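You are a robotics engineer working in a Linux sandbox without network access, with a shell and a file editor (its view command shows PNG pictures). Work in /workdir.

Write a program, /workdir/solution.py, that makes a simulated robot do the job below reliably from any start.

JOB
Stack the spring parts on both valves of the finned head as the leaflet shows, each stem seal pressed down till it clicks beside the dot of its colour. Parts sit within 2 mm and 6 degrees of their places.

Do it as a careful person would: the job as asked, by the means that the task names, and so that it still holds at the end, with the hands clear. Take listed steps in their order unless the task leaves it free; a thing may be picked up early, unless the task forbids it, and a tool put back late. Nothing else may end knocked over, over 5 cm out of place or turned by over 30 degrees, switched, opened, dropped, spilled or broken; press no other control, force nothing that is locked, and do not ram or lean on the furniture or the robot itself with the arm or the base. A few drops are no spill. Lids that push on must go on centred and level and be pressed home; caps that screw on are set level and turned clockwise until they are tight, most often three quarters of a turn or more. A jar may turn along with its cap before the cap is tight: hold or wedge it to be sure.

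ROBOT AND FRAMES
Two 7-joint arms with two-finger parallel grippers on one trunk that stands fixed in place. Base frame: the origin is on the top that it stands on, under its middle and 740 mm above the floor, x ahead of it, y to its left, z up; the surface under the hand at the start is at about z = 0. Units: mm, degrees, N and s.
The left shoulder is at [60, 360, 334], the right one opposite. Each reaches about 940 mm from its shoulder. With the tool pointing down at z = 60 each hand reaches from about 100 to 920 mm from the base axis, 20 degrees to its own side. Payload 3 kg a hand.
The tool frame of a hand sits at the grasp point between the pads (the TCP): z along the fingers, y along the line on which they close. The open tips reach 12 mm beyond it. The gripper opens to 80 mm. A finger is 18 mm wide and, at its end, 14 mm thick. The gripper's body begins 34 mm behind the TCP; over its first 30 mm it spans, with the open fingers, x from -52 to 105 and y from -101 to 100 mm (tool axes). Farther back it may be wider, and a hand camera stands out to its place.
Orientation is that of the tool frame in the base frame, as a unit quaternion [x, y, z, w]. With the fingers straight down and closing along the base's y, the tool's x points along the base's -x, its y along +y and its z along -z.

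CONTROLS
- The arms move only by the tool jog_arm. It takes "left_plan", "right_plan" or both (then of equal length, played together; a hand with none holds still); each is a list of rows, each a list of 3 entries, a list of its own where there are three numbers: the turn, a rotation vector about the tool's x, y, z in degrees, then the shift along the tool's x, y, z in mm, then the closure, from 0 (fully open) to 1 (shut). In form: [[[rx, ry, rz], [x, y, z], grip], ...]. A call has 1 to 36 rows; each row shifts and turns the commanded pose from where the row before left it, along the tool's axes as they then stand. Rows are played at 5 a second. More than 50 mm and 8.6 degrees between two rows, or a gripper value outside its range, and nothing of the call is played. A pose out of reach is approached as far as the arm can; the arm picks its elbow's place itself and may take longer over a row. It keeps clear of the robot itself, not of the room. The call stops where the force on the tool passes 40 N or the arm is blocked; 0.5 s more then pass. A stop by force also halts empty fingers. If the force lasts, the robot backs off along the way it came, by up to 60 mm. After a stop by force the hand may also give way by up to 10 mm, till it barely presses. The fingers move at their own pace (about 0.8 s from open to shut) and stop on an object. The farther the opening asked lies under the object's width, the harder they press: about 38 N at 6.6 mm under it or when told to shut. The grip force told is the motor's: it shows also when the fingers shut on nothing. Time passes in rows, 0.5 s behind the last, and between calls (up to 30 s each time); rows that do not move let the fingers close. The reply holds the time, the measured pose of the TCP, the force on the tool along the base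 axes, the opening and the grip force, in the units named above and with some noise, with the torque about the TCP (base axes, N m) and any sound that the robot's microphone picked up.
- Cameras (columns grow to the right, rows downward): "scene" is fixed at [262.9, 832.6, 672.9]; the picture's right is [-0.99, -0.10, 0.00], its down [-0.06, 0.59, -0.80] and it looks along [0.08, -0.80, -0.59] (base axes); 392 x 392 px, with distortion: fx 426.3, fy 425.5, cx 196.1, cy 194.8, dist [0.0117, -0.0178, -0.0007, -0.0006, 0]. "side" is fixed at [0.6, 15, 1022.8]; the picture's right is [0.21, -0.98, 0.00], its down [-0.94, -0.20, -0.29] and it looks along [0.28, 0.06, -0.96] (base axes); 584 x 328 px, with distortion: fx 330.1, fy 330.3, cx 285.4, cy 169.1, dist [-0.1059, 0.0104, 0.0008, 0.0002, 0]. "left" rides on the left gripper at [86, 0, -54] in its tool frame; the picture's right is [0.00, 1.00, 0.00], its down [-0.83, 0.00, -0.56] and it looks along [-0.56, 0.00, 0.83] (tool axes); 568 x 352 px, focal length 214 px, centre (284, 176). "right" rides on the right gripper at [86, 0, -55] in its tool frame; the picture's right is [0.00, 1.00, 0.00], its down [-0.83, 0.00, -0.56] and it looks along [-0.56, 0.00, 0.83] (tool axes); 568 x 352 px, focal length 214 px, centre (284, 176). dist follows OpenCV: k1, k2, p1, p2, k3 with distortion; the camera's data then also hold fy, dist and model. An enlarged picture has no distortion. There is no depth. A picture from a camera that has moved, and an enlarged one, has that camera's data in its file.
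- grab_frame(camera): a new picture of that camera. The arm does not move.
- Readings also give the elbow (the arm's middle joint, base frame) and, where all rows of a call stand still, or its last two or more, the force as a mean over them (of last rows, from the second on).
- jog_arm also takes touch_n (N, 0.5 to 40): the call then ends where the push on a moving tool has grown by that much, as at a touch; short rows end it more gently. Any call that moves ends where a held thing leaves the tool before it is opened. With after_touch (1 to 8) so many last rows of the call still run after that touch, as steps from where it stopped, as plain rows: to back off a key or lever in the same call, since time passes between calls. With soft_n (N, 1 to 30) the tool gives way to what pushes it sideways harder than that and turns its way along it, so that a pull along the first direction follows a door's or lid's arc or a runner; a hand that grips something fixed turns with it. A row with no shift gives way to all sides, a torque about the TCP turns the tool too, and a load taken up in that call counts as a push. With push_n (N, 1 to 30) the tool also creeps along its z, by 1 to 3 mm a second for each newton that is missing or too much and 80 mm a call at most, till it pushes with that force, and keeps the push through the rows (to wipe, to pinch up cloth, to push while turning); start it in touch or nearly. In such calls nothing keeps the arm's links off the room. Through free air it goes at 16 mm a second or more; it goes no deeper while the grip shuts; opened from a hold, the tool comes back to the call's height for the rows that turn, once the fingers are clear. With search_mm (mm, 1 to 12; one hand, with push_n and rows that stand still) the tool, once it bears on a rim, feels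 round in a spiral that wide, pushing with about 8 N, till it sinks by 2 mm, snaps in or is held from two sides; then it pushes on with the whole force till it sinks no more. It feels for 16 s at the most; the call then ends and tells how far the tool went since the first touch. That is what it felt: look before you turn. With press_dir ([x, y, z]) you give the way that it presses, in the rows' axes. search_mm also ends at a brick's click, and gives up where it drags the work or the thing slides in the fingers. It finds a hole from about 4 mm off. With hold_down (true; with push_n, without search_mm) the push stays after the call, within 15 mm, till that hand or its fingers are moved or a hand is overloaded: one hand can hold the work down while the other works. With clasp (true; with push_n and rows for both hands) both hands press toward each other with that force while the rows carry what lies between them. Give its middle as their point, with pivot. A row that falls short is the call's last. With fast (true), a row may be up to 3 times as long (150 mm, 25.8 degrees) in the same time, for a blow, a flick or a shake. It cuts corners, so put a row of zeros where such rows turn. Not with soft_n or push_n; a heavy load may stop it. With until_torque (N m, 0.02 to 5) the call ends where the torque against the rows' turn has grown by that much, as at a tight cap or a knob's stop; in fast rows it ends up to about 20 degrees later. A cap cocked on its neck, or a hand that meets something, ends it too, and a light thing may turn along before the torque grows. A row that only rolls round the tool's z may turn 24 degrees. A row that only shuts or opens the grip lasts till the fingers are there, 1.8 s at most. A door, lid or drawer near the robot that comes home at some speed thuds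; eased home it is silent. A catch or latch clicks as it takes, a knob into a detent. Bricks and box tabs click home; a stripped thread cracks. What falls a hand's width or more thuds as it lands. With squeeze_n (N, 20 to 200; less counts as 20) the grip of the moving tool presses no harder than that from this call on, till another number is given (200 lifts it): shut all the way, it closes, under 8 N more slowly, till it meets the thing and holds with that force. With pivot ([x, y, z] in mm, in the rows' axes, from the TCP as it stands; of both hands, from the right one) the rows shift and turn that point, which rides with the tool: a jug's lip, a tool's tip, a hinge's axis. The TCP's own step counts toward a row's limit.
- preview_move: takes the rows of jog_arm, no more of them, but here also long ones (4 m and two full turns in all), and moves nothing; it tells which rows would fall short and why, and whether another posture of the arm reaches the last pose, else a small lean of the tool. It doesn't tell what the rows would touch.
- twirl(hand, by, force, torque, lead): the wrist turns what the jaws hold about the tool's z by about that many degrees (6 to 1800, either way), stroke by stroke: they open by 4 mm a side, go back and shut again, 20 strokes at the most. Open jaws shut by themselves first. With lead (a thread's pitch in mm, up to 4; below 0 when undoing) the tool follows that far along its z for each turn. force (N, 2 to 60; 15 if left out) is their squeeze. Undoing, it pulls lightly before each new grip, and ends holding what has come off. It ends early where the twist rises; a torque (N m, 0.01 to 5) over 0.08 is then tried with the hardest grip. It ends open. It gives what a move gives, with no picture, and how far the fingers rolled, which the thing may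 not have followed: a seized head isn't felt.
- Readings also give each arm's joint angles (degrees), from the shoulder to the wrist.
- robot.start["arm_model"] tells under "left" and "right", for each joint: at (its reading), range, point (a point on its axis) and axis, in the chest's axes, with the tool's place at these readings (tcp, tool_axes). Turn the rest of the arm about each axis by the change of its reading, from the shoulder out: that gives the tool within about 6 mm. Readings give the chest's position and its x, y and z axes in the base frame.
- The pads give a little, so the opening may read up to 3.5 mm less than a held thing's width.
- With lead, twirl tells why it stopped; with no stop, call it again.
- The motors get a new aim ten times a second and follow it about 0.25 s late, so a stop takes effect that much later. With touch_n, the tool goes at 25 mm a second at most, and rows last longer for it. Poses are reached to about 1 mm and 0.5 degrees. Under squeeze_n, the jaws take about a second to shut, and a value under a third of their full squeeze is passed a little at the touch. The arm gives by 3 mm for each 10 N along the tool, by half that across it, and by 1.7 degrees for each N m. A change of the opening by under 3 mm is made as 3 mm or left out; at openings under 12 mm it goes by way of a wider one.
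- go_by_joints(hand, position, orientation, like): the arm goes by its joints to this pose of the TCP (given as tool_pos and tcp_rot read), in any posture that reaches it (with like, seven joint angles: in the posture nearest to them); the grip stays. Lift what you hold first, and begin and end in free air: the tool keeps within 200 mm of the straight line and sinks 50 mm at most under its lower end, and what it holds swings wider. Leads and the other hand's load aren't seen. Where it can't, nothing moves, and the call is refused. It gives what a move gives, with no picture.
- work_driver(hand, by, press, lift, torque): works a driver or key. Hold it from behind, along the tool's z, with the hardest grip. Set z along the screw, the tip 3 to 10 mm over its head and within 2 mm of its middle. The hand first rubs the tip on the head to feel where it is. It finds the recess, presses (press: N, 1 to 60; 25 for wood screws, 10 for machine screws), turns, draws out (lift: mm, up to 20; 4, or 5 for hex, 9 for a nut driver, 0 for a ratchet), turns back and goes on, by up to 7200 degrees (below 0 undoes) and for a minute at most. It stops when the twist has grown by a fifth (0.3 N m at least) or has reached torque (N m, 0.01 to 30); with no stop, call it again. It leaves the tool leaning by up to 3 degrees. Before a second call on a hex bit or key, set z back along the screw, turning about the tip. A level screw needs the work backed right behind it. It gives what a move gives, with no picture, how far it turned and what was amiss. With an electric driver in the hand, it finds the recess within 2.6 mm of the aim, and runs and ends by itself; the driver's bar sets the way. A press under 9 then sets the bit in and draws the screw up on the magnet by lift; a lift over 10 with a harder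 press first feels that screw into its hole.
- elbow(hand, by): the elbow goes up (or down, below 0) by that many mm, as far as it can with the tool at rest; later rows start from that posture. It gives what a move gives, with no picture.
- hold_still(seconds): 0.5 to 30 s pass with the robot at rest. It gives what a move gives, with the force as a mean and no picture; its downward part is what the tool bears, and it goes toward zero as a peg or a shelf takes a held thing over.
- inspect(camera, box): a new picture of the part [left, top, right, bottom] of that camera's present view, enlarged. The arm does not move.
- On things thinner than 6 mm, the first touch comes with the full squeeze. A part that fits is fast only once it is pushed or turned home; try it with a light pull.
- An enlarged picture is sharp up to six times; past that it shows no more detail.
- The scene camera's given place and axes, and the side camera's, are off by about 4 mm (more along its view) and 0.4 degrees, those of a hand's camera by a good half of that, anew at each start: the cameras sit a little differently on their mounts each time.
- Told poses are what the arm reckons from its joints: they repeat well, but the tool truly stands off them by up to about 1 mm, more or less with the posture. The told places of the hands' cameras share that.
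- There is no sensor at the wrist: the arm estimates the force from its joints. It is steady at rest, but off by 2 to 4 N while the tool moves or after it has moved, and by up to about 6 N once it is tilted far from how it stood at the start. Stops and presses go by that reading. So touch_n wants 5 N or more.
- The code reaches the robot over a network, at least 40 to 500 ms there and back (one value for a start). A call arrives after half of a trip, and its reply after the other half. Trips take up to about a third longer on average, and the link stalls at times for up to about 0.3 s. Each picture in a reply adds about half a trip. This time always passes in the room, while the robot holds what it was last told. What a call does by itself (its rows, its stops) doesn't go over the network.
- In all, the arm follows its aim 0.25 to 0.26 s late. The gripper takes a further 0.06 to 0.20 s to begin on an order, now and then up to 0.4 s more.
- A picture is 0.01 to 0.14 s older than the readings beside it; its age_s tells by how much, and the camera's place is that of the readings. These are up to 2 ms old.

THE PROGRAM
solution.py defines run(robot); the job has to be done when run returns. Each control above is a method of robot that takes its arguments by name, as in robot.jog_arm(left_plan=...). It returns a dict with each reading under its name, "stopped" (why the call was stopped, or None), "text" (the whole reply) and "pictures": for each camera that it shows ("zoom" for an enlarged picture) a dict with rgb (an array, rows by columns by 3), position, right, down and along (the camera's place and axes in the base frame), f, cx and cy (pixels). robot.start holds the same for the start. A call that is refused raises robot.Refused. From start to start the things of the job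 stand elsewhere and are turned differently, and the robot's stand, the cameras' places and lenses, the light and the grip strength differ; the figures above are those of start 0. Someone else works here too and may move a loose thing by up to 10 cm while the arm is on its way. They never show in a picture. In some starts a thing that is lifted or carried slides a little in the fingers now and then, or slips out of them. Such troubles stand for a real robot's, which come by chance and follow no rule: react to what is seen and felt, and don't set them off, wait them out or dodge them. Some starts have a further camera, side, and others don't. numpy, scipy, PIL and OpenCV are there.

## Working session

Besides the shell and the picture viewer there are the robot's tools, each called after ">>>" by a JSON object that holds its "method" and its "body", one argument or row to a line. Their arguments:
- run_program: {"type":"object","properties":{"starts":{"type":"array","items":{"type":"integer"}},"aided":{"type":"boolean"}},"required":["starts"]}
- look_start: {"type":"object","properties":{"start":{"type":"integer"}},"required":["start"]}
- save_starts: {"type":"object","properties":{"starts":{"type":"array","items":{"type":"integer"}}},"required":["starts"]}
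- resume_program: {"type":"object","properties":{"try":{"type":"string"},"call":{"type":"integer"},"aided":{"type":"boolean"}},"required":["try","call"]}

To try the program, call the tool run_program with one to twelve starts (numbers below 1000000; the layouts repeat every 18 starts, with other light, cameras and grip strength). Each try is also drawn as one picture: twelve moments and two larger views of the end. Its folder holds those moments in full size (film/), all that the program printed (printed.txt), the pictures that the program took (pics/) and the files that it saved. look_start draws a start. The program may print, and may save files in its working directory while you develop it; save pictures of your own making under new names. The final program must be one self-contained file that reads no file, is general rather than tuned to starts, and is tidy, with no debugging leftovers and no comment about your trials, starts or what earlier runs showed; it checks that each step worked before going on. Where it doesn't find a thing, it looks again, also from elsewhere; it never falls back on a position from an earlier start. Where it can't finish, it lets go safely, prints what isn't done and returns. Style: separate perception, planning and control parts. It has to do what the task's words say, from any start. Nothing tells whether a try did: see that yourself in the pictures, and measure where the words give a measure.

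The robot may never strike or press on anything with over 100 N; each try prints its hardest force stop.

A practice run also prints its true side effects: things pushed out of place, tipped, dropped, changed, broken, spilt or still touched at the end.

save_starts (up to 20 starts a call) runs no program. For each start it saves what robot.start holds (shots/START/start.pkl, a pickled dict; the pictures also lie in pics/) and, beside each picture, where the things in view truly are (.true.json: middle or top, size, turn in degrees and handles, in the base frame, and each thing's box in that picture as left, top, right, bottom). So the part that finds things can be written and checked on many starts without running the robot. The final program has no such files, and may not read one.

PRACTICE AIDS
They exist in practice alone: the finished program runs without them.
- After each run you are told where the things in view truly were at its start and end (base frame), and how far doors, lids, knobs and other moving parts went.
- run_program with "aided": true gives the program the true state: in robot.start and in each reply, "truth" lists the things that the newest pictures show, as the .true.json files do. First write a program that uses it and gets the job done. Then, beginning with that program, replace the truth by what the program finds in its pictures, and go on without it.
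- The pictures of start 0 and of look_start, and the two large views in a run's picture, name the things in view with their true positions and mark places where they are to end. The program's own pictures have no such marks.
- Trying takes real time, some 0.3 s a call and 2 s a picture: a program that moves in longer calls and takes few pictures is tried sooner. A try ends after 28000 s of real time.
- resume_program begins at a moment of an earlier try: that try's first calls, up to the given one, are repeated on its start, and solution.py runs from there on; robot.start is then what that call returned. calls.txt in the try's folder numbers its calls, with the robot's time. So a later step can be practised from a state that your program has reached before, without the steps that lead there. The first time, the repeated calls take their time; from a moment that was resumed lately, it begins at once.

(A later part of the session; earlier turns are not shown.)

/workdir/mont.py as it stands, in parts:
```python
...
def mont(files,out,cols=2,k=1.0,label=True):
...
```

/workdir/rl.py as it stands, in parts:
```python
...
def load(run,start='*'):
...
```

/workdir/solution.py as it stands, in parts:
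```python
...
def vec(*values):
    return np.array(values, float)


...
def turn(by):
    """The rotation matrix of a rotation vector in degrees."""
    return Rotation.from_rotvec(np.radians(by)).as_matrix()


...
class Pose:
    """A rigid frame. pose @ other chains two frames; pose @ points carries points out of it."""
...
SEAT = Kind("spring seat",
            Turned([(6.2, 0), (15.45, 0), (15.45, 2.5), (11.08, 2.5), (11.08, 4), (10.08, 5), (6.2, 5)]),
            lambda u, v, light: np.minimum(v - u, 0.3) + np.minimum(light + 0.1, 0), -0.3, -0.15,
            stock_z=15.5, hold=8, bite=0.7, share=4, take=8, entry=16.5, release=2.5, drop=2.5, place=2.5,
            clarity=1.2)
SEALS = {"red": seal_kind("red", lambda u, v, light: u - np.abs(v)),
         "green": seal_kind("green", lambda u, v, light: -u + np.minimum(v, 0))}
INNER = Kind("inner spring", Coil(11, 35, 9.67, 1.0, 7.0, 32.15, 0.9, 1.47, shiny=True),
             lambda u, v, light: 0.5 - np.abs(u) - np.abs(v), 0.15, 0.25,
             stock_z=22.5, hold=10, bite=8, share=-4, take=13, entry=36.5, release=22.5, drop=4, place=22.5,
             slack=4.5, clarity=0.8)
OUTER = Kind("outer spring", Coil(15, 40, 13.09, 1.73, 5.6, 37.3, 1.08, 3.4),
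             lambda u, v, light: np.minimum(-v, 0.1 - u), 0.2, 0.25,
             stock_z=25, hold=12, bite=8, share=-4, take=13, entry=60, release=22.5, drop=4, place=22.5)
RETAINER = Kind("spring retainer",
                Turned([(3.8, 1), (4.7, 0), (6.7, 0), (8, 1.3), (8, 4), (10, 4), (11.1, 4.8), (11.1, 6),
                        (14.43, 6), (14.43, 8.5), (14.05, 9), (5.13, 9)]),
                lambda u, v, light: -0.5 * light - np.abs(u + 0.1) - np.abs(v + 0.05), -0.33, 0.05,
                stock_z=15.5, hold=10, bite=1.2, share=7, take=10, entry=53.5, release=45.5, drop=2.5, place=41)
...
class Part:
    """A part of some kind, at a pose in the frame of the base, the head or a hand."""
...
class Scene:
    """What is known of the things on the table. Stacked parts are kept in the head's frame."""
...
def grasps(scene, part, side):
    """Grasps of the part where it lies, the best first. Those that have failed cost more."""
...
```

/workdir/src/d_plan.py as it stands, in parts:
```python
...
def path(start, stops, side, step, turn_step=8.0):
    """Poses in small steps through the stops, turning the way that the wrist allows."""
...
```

View /tmp/m.png

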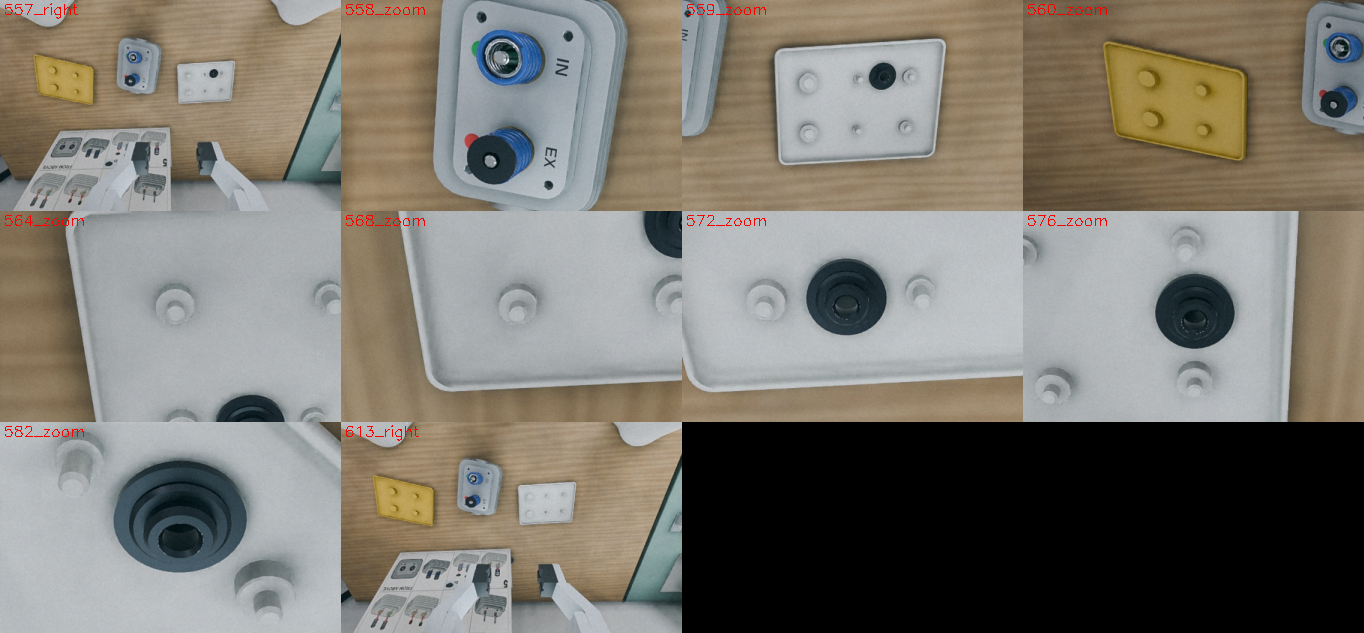

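```bash
cd /workdir && awk '$1>=70 && $1<=215' runs/068_start308/calls.txt | awk '{printf "%s:%s:%s ", $1,$2,substr($4,1,4)}'; echo; python - <<'E'
import glob,os,json,numpy as np,mont
d='/workdir/runs/068_start308'
calls=[l.split() for l in open(d+'/calls.txt')]
pc=[(int(c[0]),float(c[1]),c[3]) for c in calls if c[3] in('grab_frame','inspect')]
fs=sorted(glob.glob(d+'/pics/*.png'),key=lambda f:int(os.path.basename(f).split('_')[0]))
fs=[f for f in fs if not os.path.basename(f).startswith('000')]
for (n,t,k),f in zip(pc,fs):
    if n<240:
        j=json.load(open(f[:-4]+'.json'))
        print(n,t,os.path.basename(f),np.round(j['position']).astype(int),end=' | ')
E
```

```text
70:83.4:insp 71:84.0:prev 72:85.0:jog_ 73:86.3:hold 74:86.4:insp 75:87.3:prev 76:92.4:jog_ 77:93.6:hold 78:93.7:insp 79:94.7:prev 80:96.1:jog_ 81:97.3:hold 82:97.4:insp 83:98.4:prev 84:101.1:jog_ 85:102.3:hold 86:102.5:insp 87:103.3:prev 88:106.5:jog_ 89:107.7:hold 90:107.8:insp 91:108.8:prev 92:110.4:jog_ 93:111.6:hold 94:111.7:prev 95:112.5:jog_ 96:113.8:hold 97:113.9:grab 98:115.7:insp 99:116.4:insp 100:117.0:insp 101:117.6:insp 102:118.1:insp 103:118.7:insp 104:118.9:insp 105:119.2:insp 106:119.5:insp 107:119.8:insp 108:120.0:insp 109:120.3:insp 110:120.5:insp 111:125.8:prev 112:127.8:jog_ 113:131.0:jog_ 114:132.2:hold 115:132.3:insp 116:134.3:jog_ 117:135.4:jog_ 118:136.6:hold 119:138.2:jog_ 120:140.0:jog_ 121:141.2:hold 122:142.4:jog_ 123:142.6:prev 124:146.0:jog_ 125:147.2:hold 126:147.3:insp 127:147.8:insp 128:150.8:jog_ 129:152.0:hold 130:152.8:jog_ 131:154.0:jog_ 132:155.0:jog_ 133:156.3:jog_ 134:157.8:jog_ 135:158.9:jog_ 136:160.1:jog_ 137:161.1:jog_ 138:162.6:jog_ 139:163.7:jog_ 140:165.0:jog_ 141:166.1:jog_ 142:167.6:jog_ 143:168.7:jog_ 144:170.3:jog_ 145:171.3:jog_ 146:172.9:jog_ 147:174.0:jog_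 148:175.4:jog_ 149:176.5:jog_ 150:177.9:jog_ 151:179.0:jog_ 152:180.5:jog_ 153:181.6:jog_ 154:183.0:jog_ 155:184.0:jog_ 156:185.7:jog_ 157:186.8:jog_ 158:188.0:jog_ 159:189.0:jog_ 160:190.4:jog_ 161:191.4:jog_ 162:192.5:jog_ 163:193.8:jog_ 164:193.9:prev 165:196.7:jog_ 166:197.9:hold 167:198.0:prev 168:198.8:jog_ 169:200.1:hold 170:200.2:grab 171:202.1:insp 172:202.7:insp 173:203.0:insp 174:203.3:prev 175:206.1:jog_ 176:207.4:hold 177:207.5:insp 178:207.9:insp 179:210.8:jog_ 180:212.0:hold 181:212.8:jog_ 182:214.0:jog_ 183:215.1:jog_ 184:216.1:jog_ 185:217.4:jog_ 186:218.4:jog_ 187:219.8:jog_ 188:220.9:jog_ 189:222.3:jog_ 190:223.3:jog_ 191:224.9:jog_ 192:225.9:jog_ 193:227.5:jog_ 194:228.3:jog_ 195:229.6:jog_ 196:230.6:jog_ 197:231.8:hold 198:231.9:insp 199:232.3:insp 200:236.2:prev 201:238.1:jog_ 202:241.2:jog_ 203:242.4:hold 204:242.5:insp 205:244.4:jog_ 206:245.6:jog_ 207:246.8:hold 208:248.4:jog_ 209:249.2:jog_ 210:250.5:jog_ 211:251.7:hold 212:252.9:jog_ 213:253.1:prev 214:256.1:jog_ 215:257.3:hold 
12 12.4 014_left.png [220   0 435] | 13 14.2 015_zoom.png [220   0 435] | 17 16.9 019_zoom.png [224   4 369] | 21 24.1 025_zoom.png [395  11 369] | 25 27.7 029_zoom.png [395  11 213] | 32 37.5 038_left.png [220   1 434] | 33 39.5 039_zoom.png [220   1 434] | 37 42.6 044_zoom.png [227 -74 367] | 41 49.8 049_zoom.png [398 -66 367] | 45 53.5 053_zoom.png [398 -65 213] | 49 58.4 058_zoom.png [327  10 213] | 53 63.8 063_zoom.png [226 -74 213] | 69 81.5 082_right.png [220   0 434] | 70 83.4 083_zoom.png [220   0 434] | 74 86.4 088_zoom.png [230 -75 374] | 78 93.7 093_zoom.png [400 -82 374] | 82 97.4 097_zoom.png [400 -83 220] | 86 102.5 102_zoom.png [ 331 -159  219] | 90 107.8 107_zoom.png [230 -75 218] | 97 113.9 115_right.png [220   2 434] | 98 115.7 116_zoom.png [220   2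 434] | 99 116.4 118_zoom.png [220   2 434] | 100 117.0 119_zoom.png [220   2 434] | 101 117.6 120_zoom.png [220   2 434] | 102 118.1 121_zoom.png [220   2 434] | 103 118.7 122_zoom.png [220   2 434] | 104 118.9 123_zoom.png [220   2 434] | 105 119.2 124_zoom.png [220   2 434] | 106 119.5 125_zoom.png [220   2 434] | 107 119.8 126_zoom.png [220   2 434] | 108 120.0 127_zoom.png [220   2 434] | 109 120.3 128_zoom.png [220   2 434] | 110 120.5 129_zoom.png [220   2 434] | 115 132.3 135_zoom.png [253 199 124] | 126 147.3 148_zoom.png [206 -90 185] | 127 147.8 149_zoom.png [206 -90 185] | 170 200.2 198_right.png [221   1 434] | 171 202.1 199_zoom.png [221   1 434] | 172 202.7 200_zoom.png [221   1 434] | 173 203.0 201_zoom.png [221   1 434] | 177 207.5 205_zoom.png [206 -90 184] | 178 207.9 206_zoom.png [206 -90 184] | 198 231.9 228_zoom.png [206 -91 213] | 199 232.3 229_zoom.png [206 -91 213] | 204 242.5 235_zoom.png [198 200 124] | 216 257.4 248_zoom.png [256 -59 187] | 217 257.8 249_zoom.png [256 -59 187] | 221 261.0 253_zoom.png [262 -36 186] | 222 261.4 254_zoom.png [262 -36 186] | 230 270.9 263_zoom.png [262 -36 214] | 231 271.4 264_zoom.png [262 -36 214] | 236 280.0 270_zoom.png [255 255 119] | 
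```

View /workdir/runs/068_start308/film.png

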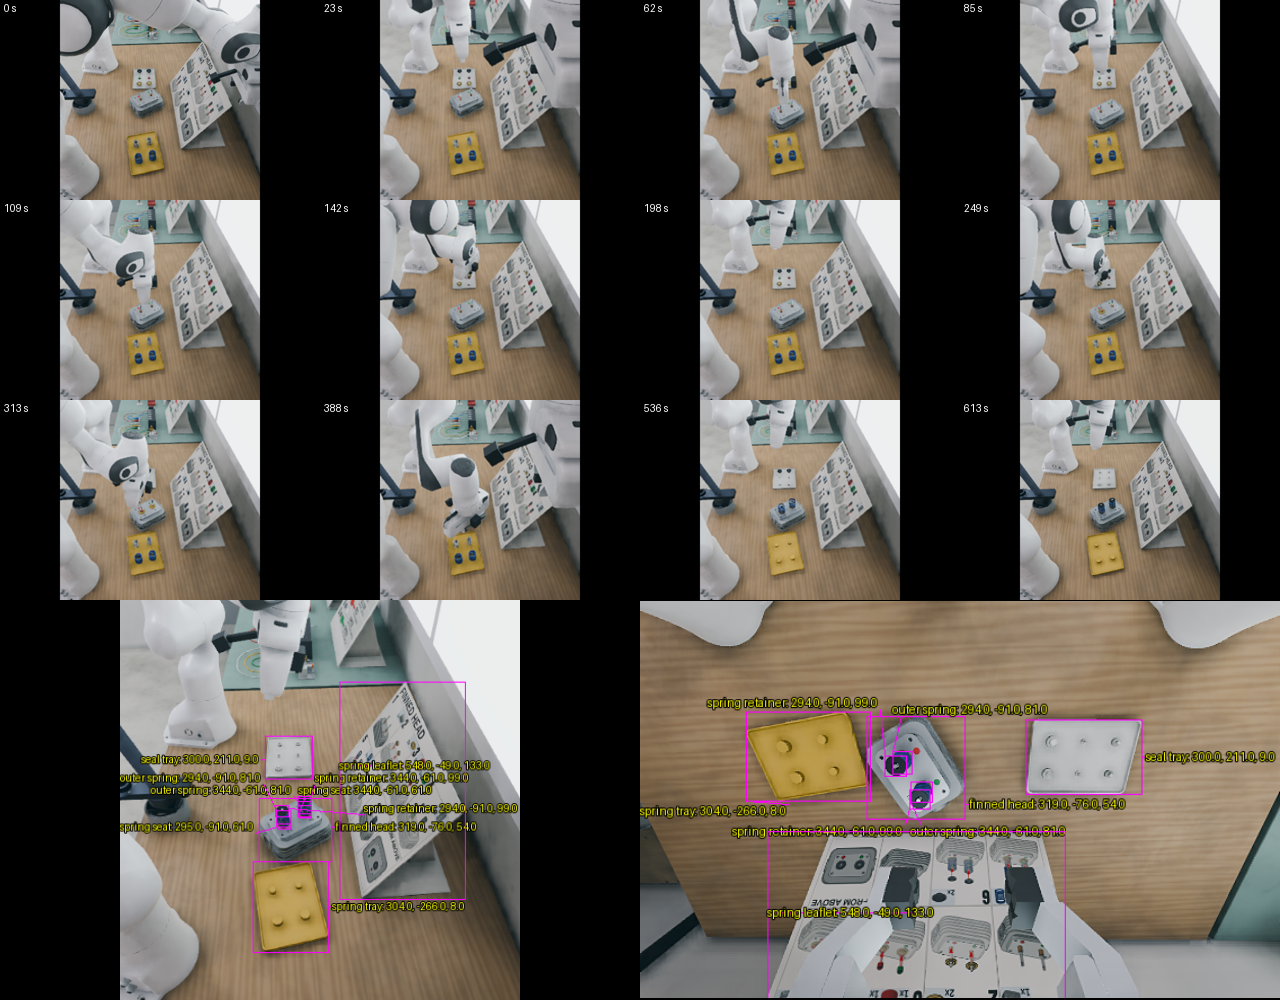

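```bash
cd /workdir && P=runs/068_start308/pics; python mont.py /tmp/m.png 3 0.85 $P/148_zoom.png $P/149_zoom.png $P/205_zoom.png $P/206_zoom.png $P/228_zoom.png $P/229_zoom.png $P/248_zoom.png $P/249_zoom.png $P/254_zoom.png; sed -n 1,200p src/z_dev.py | head -120
```

```text
# ---------------- development wrapper (not part of the final program) ----------------
import pickle as _pk, traceback as _tb, time as _tm
np.set_printoptions(suppress=True,precision=2,linewidth=200)
_T=[]
def _p(*a): _T.append(' '.join(str(x) for x in a))
_pressing=[0]
class _Log:
    def __init__(s,robot):
        s.robot=robot; s.start=robot.start; s.Refused=robot.Refused; s.items=[]; s.tag=''; s.npic=0; s.prev=0; s.bad=0
    def __getattr__(s,n):
        f=getattr(s.robot,n)
        def g(**k):
            r=f(**k)
            d={a:b for a,b in r.items() if a!='pictures'}
            d['pics']={c:{a:b for a,b in p.items() if a!='rgb'} for c,p in r['pictures'].items()}
            s.items.append((n,k,d,s.tag))
            if n=='preview_move': s.prev+=1; s.bad+='every row is in reach' not in r['text']
            elif s.prev: 
                if s.bad: _p('    previews',s.prev,'failed',s.bad)
                s.prev=s.bad=0
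            if n=='jog_arm':
                h='left' if 'left_plan' in k else 'right'
                o={a:b for a,b in k.items() if not a.endswith('plan') and a!='press_dir'}
                if r['stopped'] or 'push_n' in o or r.get('heard') or o.get('touch_n') in (14,10) or _pressing[0]:
                    _p('    #%d'%len(s.items),h,o,r[h+'_tool_pos'],'F',r[h+'_contact_force'],'w',r[h+'_grip_width'],r[h+'_gripper_force'],r.get('heard') or '',(r['stopped'] or '').split('): ')[-1][:60])
            return r
        return g
_LOG=[None]
def _n(): return '#%d'%len(_LOG[0].items)
def _wrap(cls,name,before=None,after=None):
    f=getattr(cls,name)
    def g(*a,**k):
        if before: before(*a,**k)
        r=f(*a,**k)
        if after: after(r,*a,**k)
        return r
    setattr(cls,name,g)
_recognised=recognised
_FITS=[]
def recognised(kind,f,views,*least):
    r=_recognised(kind,f,views,*least); view=views[-1]
    _FITS.append((len(_LOG[0].items),kind.name,f.pose.p,f.pose.R,view.camera.p,view.camera.R))
    _p('  ',_n(),'fit' if len(views)==1 else 'PIN',kind.name,'OK' if r else 'no','s %.2f t %.2f'%(f.score,max(tint_of(kind,f.pose,v) for v in views)),f.pose.p,'lean %.1f'%f.pose.lean,'px %.1f'%view.scale(f.pose.p))
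    return r
_locate=locate; _last=[None]
def locate(*a,**k):
    f=_last[0]=_locate(*a,**k)
    if isinstance(a[0],Tray): _p('  ',_n(),'tray s %.2f'%f.score,f.pose.p,'%.1f'%bearing(f.pose.R[:,0]),'d',f.pose.p-a[1][0].p)
    return f
_fit_head=fit_head
def fit_head(view,guess,*a,**k):
    r=_fit_head(view,guess,*a,**k); f=_last[0]
    _FITS.append((len(_LOG[0].items),'head',f.pose.p,f.pose.R,view.camera.p,view.camera.R))
    _p('  ',_n(),'head','OK' if r else 'no','s %.2f'%f.score,f.pose.p,'%.2f'%bearing(f.pose.R[:,0]),'px %.1f'%view.scale(f.pose.p))
    return r
_calibrate=calibrate
def calibrate(s):
    c,m=_calibrate(s); _p('   calibration',c.p,rotvec(c.R),'%.2f'%m); return c,m
def _init(s,*a): Exception.__init__(s,*a); _p('!! MISHAP',_n(),*a)
Mishap.__init__=_init
_wrap(Job,'do_step',lambda s,k,c:_p('STEP',k.name,c,_n(),'t',[i[2]['time'] for i in _LOG[0].items if 'time' in i[2]][-1:]))
_wrap(Lookout,'survey',lambda s,a,w:_p(' survey',a.name,_n()))
_wrap(Lookout,'examine',lambda s,a,k,sp:_p(' examine',k.name,sp,_n()))
def _h(h): return 'inhand %s slant %.0f bite %.1f'%(h.pose.p,slant(h),bite(h))+' ASKEW'*bool(is_askew(h))
_wrap(Job,'approach',None,lambda r,s,k,c:_p(' grasp',_n(),s.arm.name,r[1].tool.p,'yaw %.0f'%yaw_of(r[1].tool,s.arm.side),'tilt %.0f'%(180-r[1].tool.lean),'open %.0f'%(r[1].opening-2*k.shape.radius),_h(r[1].held)))
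_wrap(Job,'hand_over',lambda s:_p(' HANDOVER',_n(),_h(s.arm.held)),lambda r,s:_p(' handed',_n(),_h(s.arm.held)))
_wrap(Job,'set_down',lambda s:_p(' SETDOWN',_n(),_h(s.arm.held)),lambda r,s:_p(' set',_n(),s.arm.pose.p,'tilt %.0f'%(180-s.arm.pose.lean)))
_wrap(Arm,'grip',None,lambda r,s,*k:_p('    shut',_n(),s.width,s.squeeze))
_wrap(Arm,'press',lambda s,f:_pressing.__setitem__(0,1),lambda r,s,f:_pressing.__setitem__(0,0))
_wrap(Job,'carry',None,lambda r,s,*k:_p(' carry yaw',r,'w',s.arm.width,'inhand',s.arm.held.pose.p))
_wrap(Lookout,'track_held',None,lambda r,s,a:_p('   ',_n(),'held s %.2f'%_last[0].score,(a.pose.inv()@_last[0].pose).p,'tilt',rotvec(swing(-Z,(a.pose.inv()@_last[0].pose).axis))[:2],'kept',a.held.pose.p))
_wrap(Arm,'unwind',lambda s,o:_p(' UNWIND',_n(),s.name,s.joints),lambda r,s,o:_p(' unwound',_n(),s.joints))
_wrap(Arm,'escape',lambda s,o:_p(' ESCAPE',_n(),s.name,s.joints),lambda r,s,o:_p(' escaped',_n(),s.joints))
STEPS0=STEPS; _INJECT=__INJECT__; _WHICH='__WHICH__'; _N=len(STEPS[__STEPS__]); STEPS=STEPS[STEPS.index(STEPS[__STEPS__][0]):]
_rng=[None]
_follow=Arm.follow; _carry=Job.carry; _incarry=[False]
def _carry2(s,c):
    _incarry[0]=True
    try: return _carry(s,c)
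    finally: _incarry[0]=False
Job.carry=_carry2
def _follow2(arm,way):
    rng=_rng[0]
    if _incarry[0] and arm.held and any(w in arm.held.kind.name for w in _WHICH.split(',')) and rng.random()<_INJECT*0.3**_drops.get(_step[0],0):
        _drops[_step[0]]=_drops.get(_step[0],0)+1
        poses=path(arm.aim,way,arm.side,25)[:36]
        k=int(rng.integers(1,5)) if rng.random()<.6 else int(rng.integers(1,max(len(poses),2)))
        k=min(k,len(poses)-1)
        pl=arm.plan(poses[:k+4]); rows=list(pl.values())[0]; arm.opening=2*arm.held.kind.shape.radius+12
        for r in rows[k:]: r[2]=1-arm.opening/80
        arm.read(arm.robot.jog_arm(**pl)); arm.aim=arm.pose; _p(' INJECTED DROP',_n(),k,len(poses),poses[k].p)
        arm.play([arm.aim])
    _follow(arm,way)
Arm.follow=_follow2
_drops={}; _step=[None]
_wrap(Job,'do_step',lambda s,k,c:_step.__setitem__(0,(k.name,c)))
_do_step=Job.do_step; _cnt=[0]
def _do_step2(s,k,c):
    _cnt[0]+=1
    if _cnt[0]>_N: raise Mishap('test slice done')
    _do_step(s,k,c)
Job.do_step=_do_step2
def _offset(mm,other=0):
    lower=Job.lower
    def g(s,holding):
        a=_rng[0].uniform(0,6.283); d=vec(np.cos(a),np.sin(a),0)*(mm if s.arm.held.kind.soft else other); _p('    OFFSET',d)
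        lower(s,lambda h:holding(h).shifted(d))
    Job.lower=g
_init0=Job.__init__
def _init1(s,r):
    _init0(s,r); scene=s.scene
    def on(k,*cs): scene.stacked+=[Part(STEPS0[k][0],Pose(VALVES[c]+STEPS0[k][0].place*Z)) for c in cs]
    def lost(k,*p): scene.handled[STEPS0[k][0]]=vec(*p)
    __SETUP__
Job.__init__=_init1
_run=run
def run(robot):
    for h in ('left','right'):
```

View /tmp/m.png

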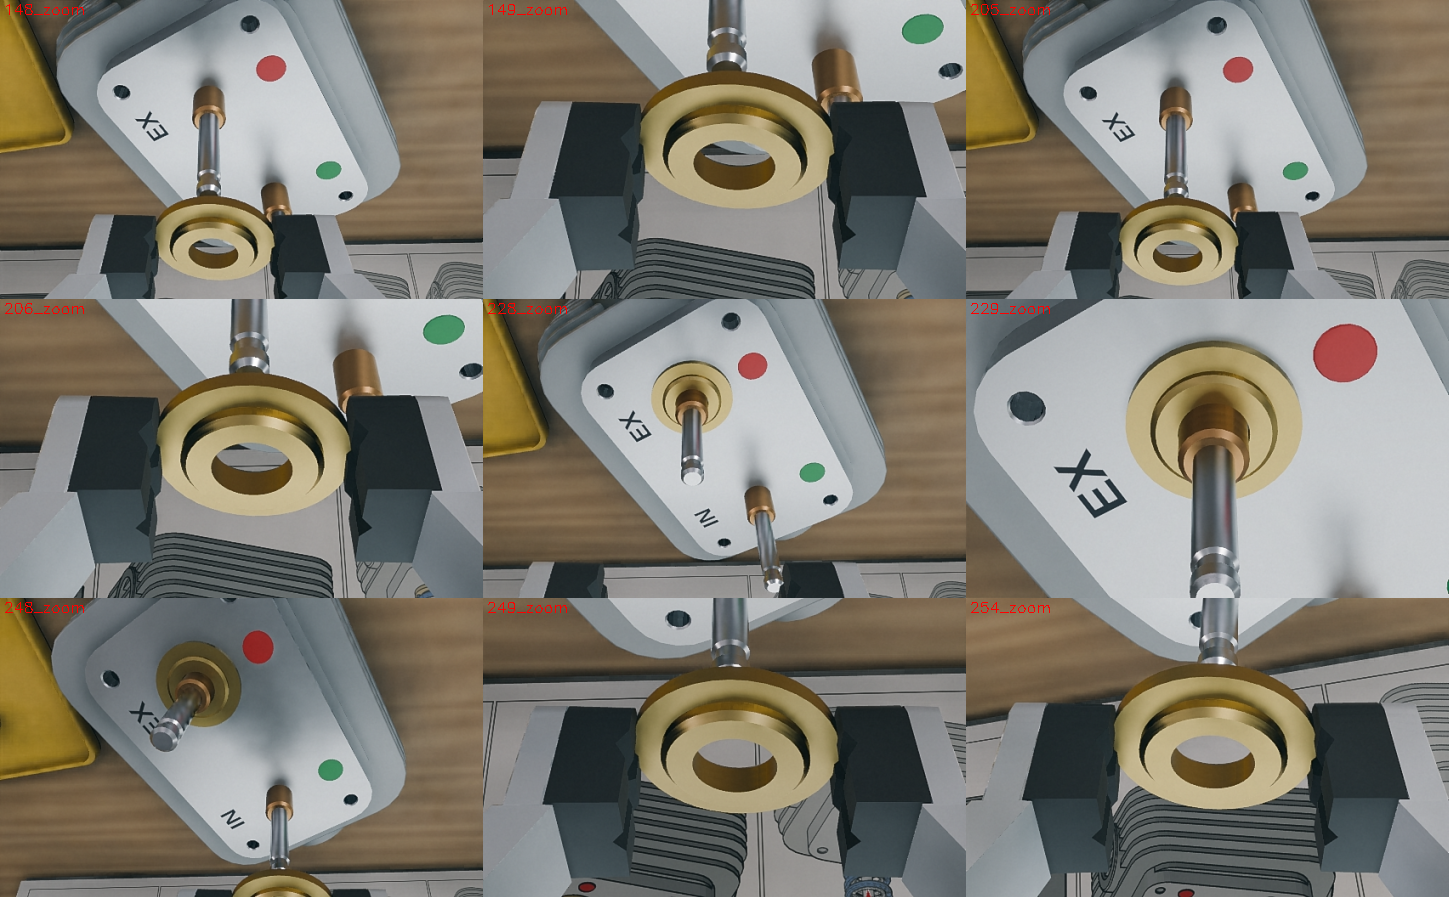

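```bash
cd /workdir && cat > /tmp/gmap.py <<'E'
import sys; sys.path.insert(0,'/workdir')
from solution import *
from multiprocessing import Pool
def test(a):
    name,x,y=a
    sc=Scene(); sc.leaflet=Pose((502,-214,0),turn(Z*2)); sc.head=Pose((246,-100,58),turn(Z*-12))
    kind,R,z={'ret down':(RETAINER,turn(X*180),4.5),'ret tilt':(RETAINER,turn(X*38),8),'seat':(SEAT,np.eye(3),2.5),
      'outer ly':(OUTER,turn(Z*2)@turn(X*90),15),'seal ly':(SEALS['red'],turn(Z*2)@turn(X*90),7.5),'inner lx':(INNER,turn(Y*90),11)}[name]
    part=Part(kind,Pose(sc.leaflet@vec(x,y,z),R)); sc.loose=[part]
    return max(len(grasps(sc,part,s)) for s in (1,-1))
if __name__=='__main__':
    pts=[(-60,100),(-40,100),(-30,100),(-22,100),(-16,100),(22,207),(22,225),(22,240),(22,260),(22,290),(60,230),(60,260),(60,300),(-16,215)]
    print(pts)
    with Pool(8) as p:
        for n in ['ret down','ret tilt','seat','outer ly','seal ly','inner lx']:
            print(n,p.map(test,[(n,*q) for q in pts]),flush=True)
E
time python /tmp/gmap.py; nproc
```

```text
[(-60, 100), (-40, 100), (-30, 100), (-22, 100), (-16, 100), (22, 207), (22, 225), (22, 240), (22, 260), (22, 290), (60, 230), (60, 260), (60, 300), (-16, 215)]
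ret down [28, 16, 9, 6, 3, 0, 0, 0, 2, 29, 0, 2, 24, 6]
ret tilt [62, 39, 30, 21, 15, 0, 0, 1, 20, 52, 0, 8, 37, 22]
seat [38, 21, 13, 9, 3, 0, 0, 0, 8, 39, 0, 4, 31, 10]
outer ly [71, 50, 40, 31, 21, 0, 1, 8, 30, 55, 2, 13, 40, 39]
seal ly [60, 39, 30, 21, 17, 0, 0, 2, 21, 53, 0, 9, 38, 23]
inner lx [67, 46, 37, 27, 17, 0, 0, 7, 27, 57, 0, 12, 40, 32]
2
real	3m10.347s
user	6m14.540s
sys	0m0.230s
```

```bash
cd /workdir && python - <<'E'
import glob,os,cv2,mont
def pics(s):
    return sorted(glob.glob(f'/workdir/runs/068_start{s}/pics/*_zoom.png'),key=lambda f:int(os.path.basename(f).split('_')[0]))
ims=[]
for s in range(301,312):
    im=cv2.imread(pics(s)[-2]); cv2.putText(im,str(s),(5,28),0,1,(0,0,255),2); ims.append(im)
mont.mont(ims,'/tmp/m.png',4,0.62)
fs=pics(307); print(len(fs)); 
import json,numpy as np
sel=[f for f in fs if 150<int(os.path.basename(f).split('_')[0])<300]
mont.mont(sel,'/tmp/m2.png',5,0.45)
E
```

```text
97
```

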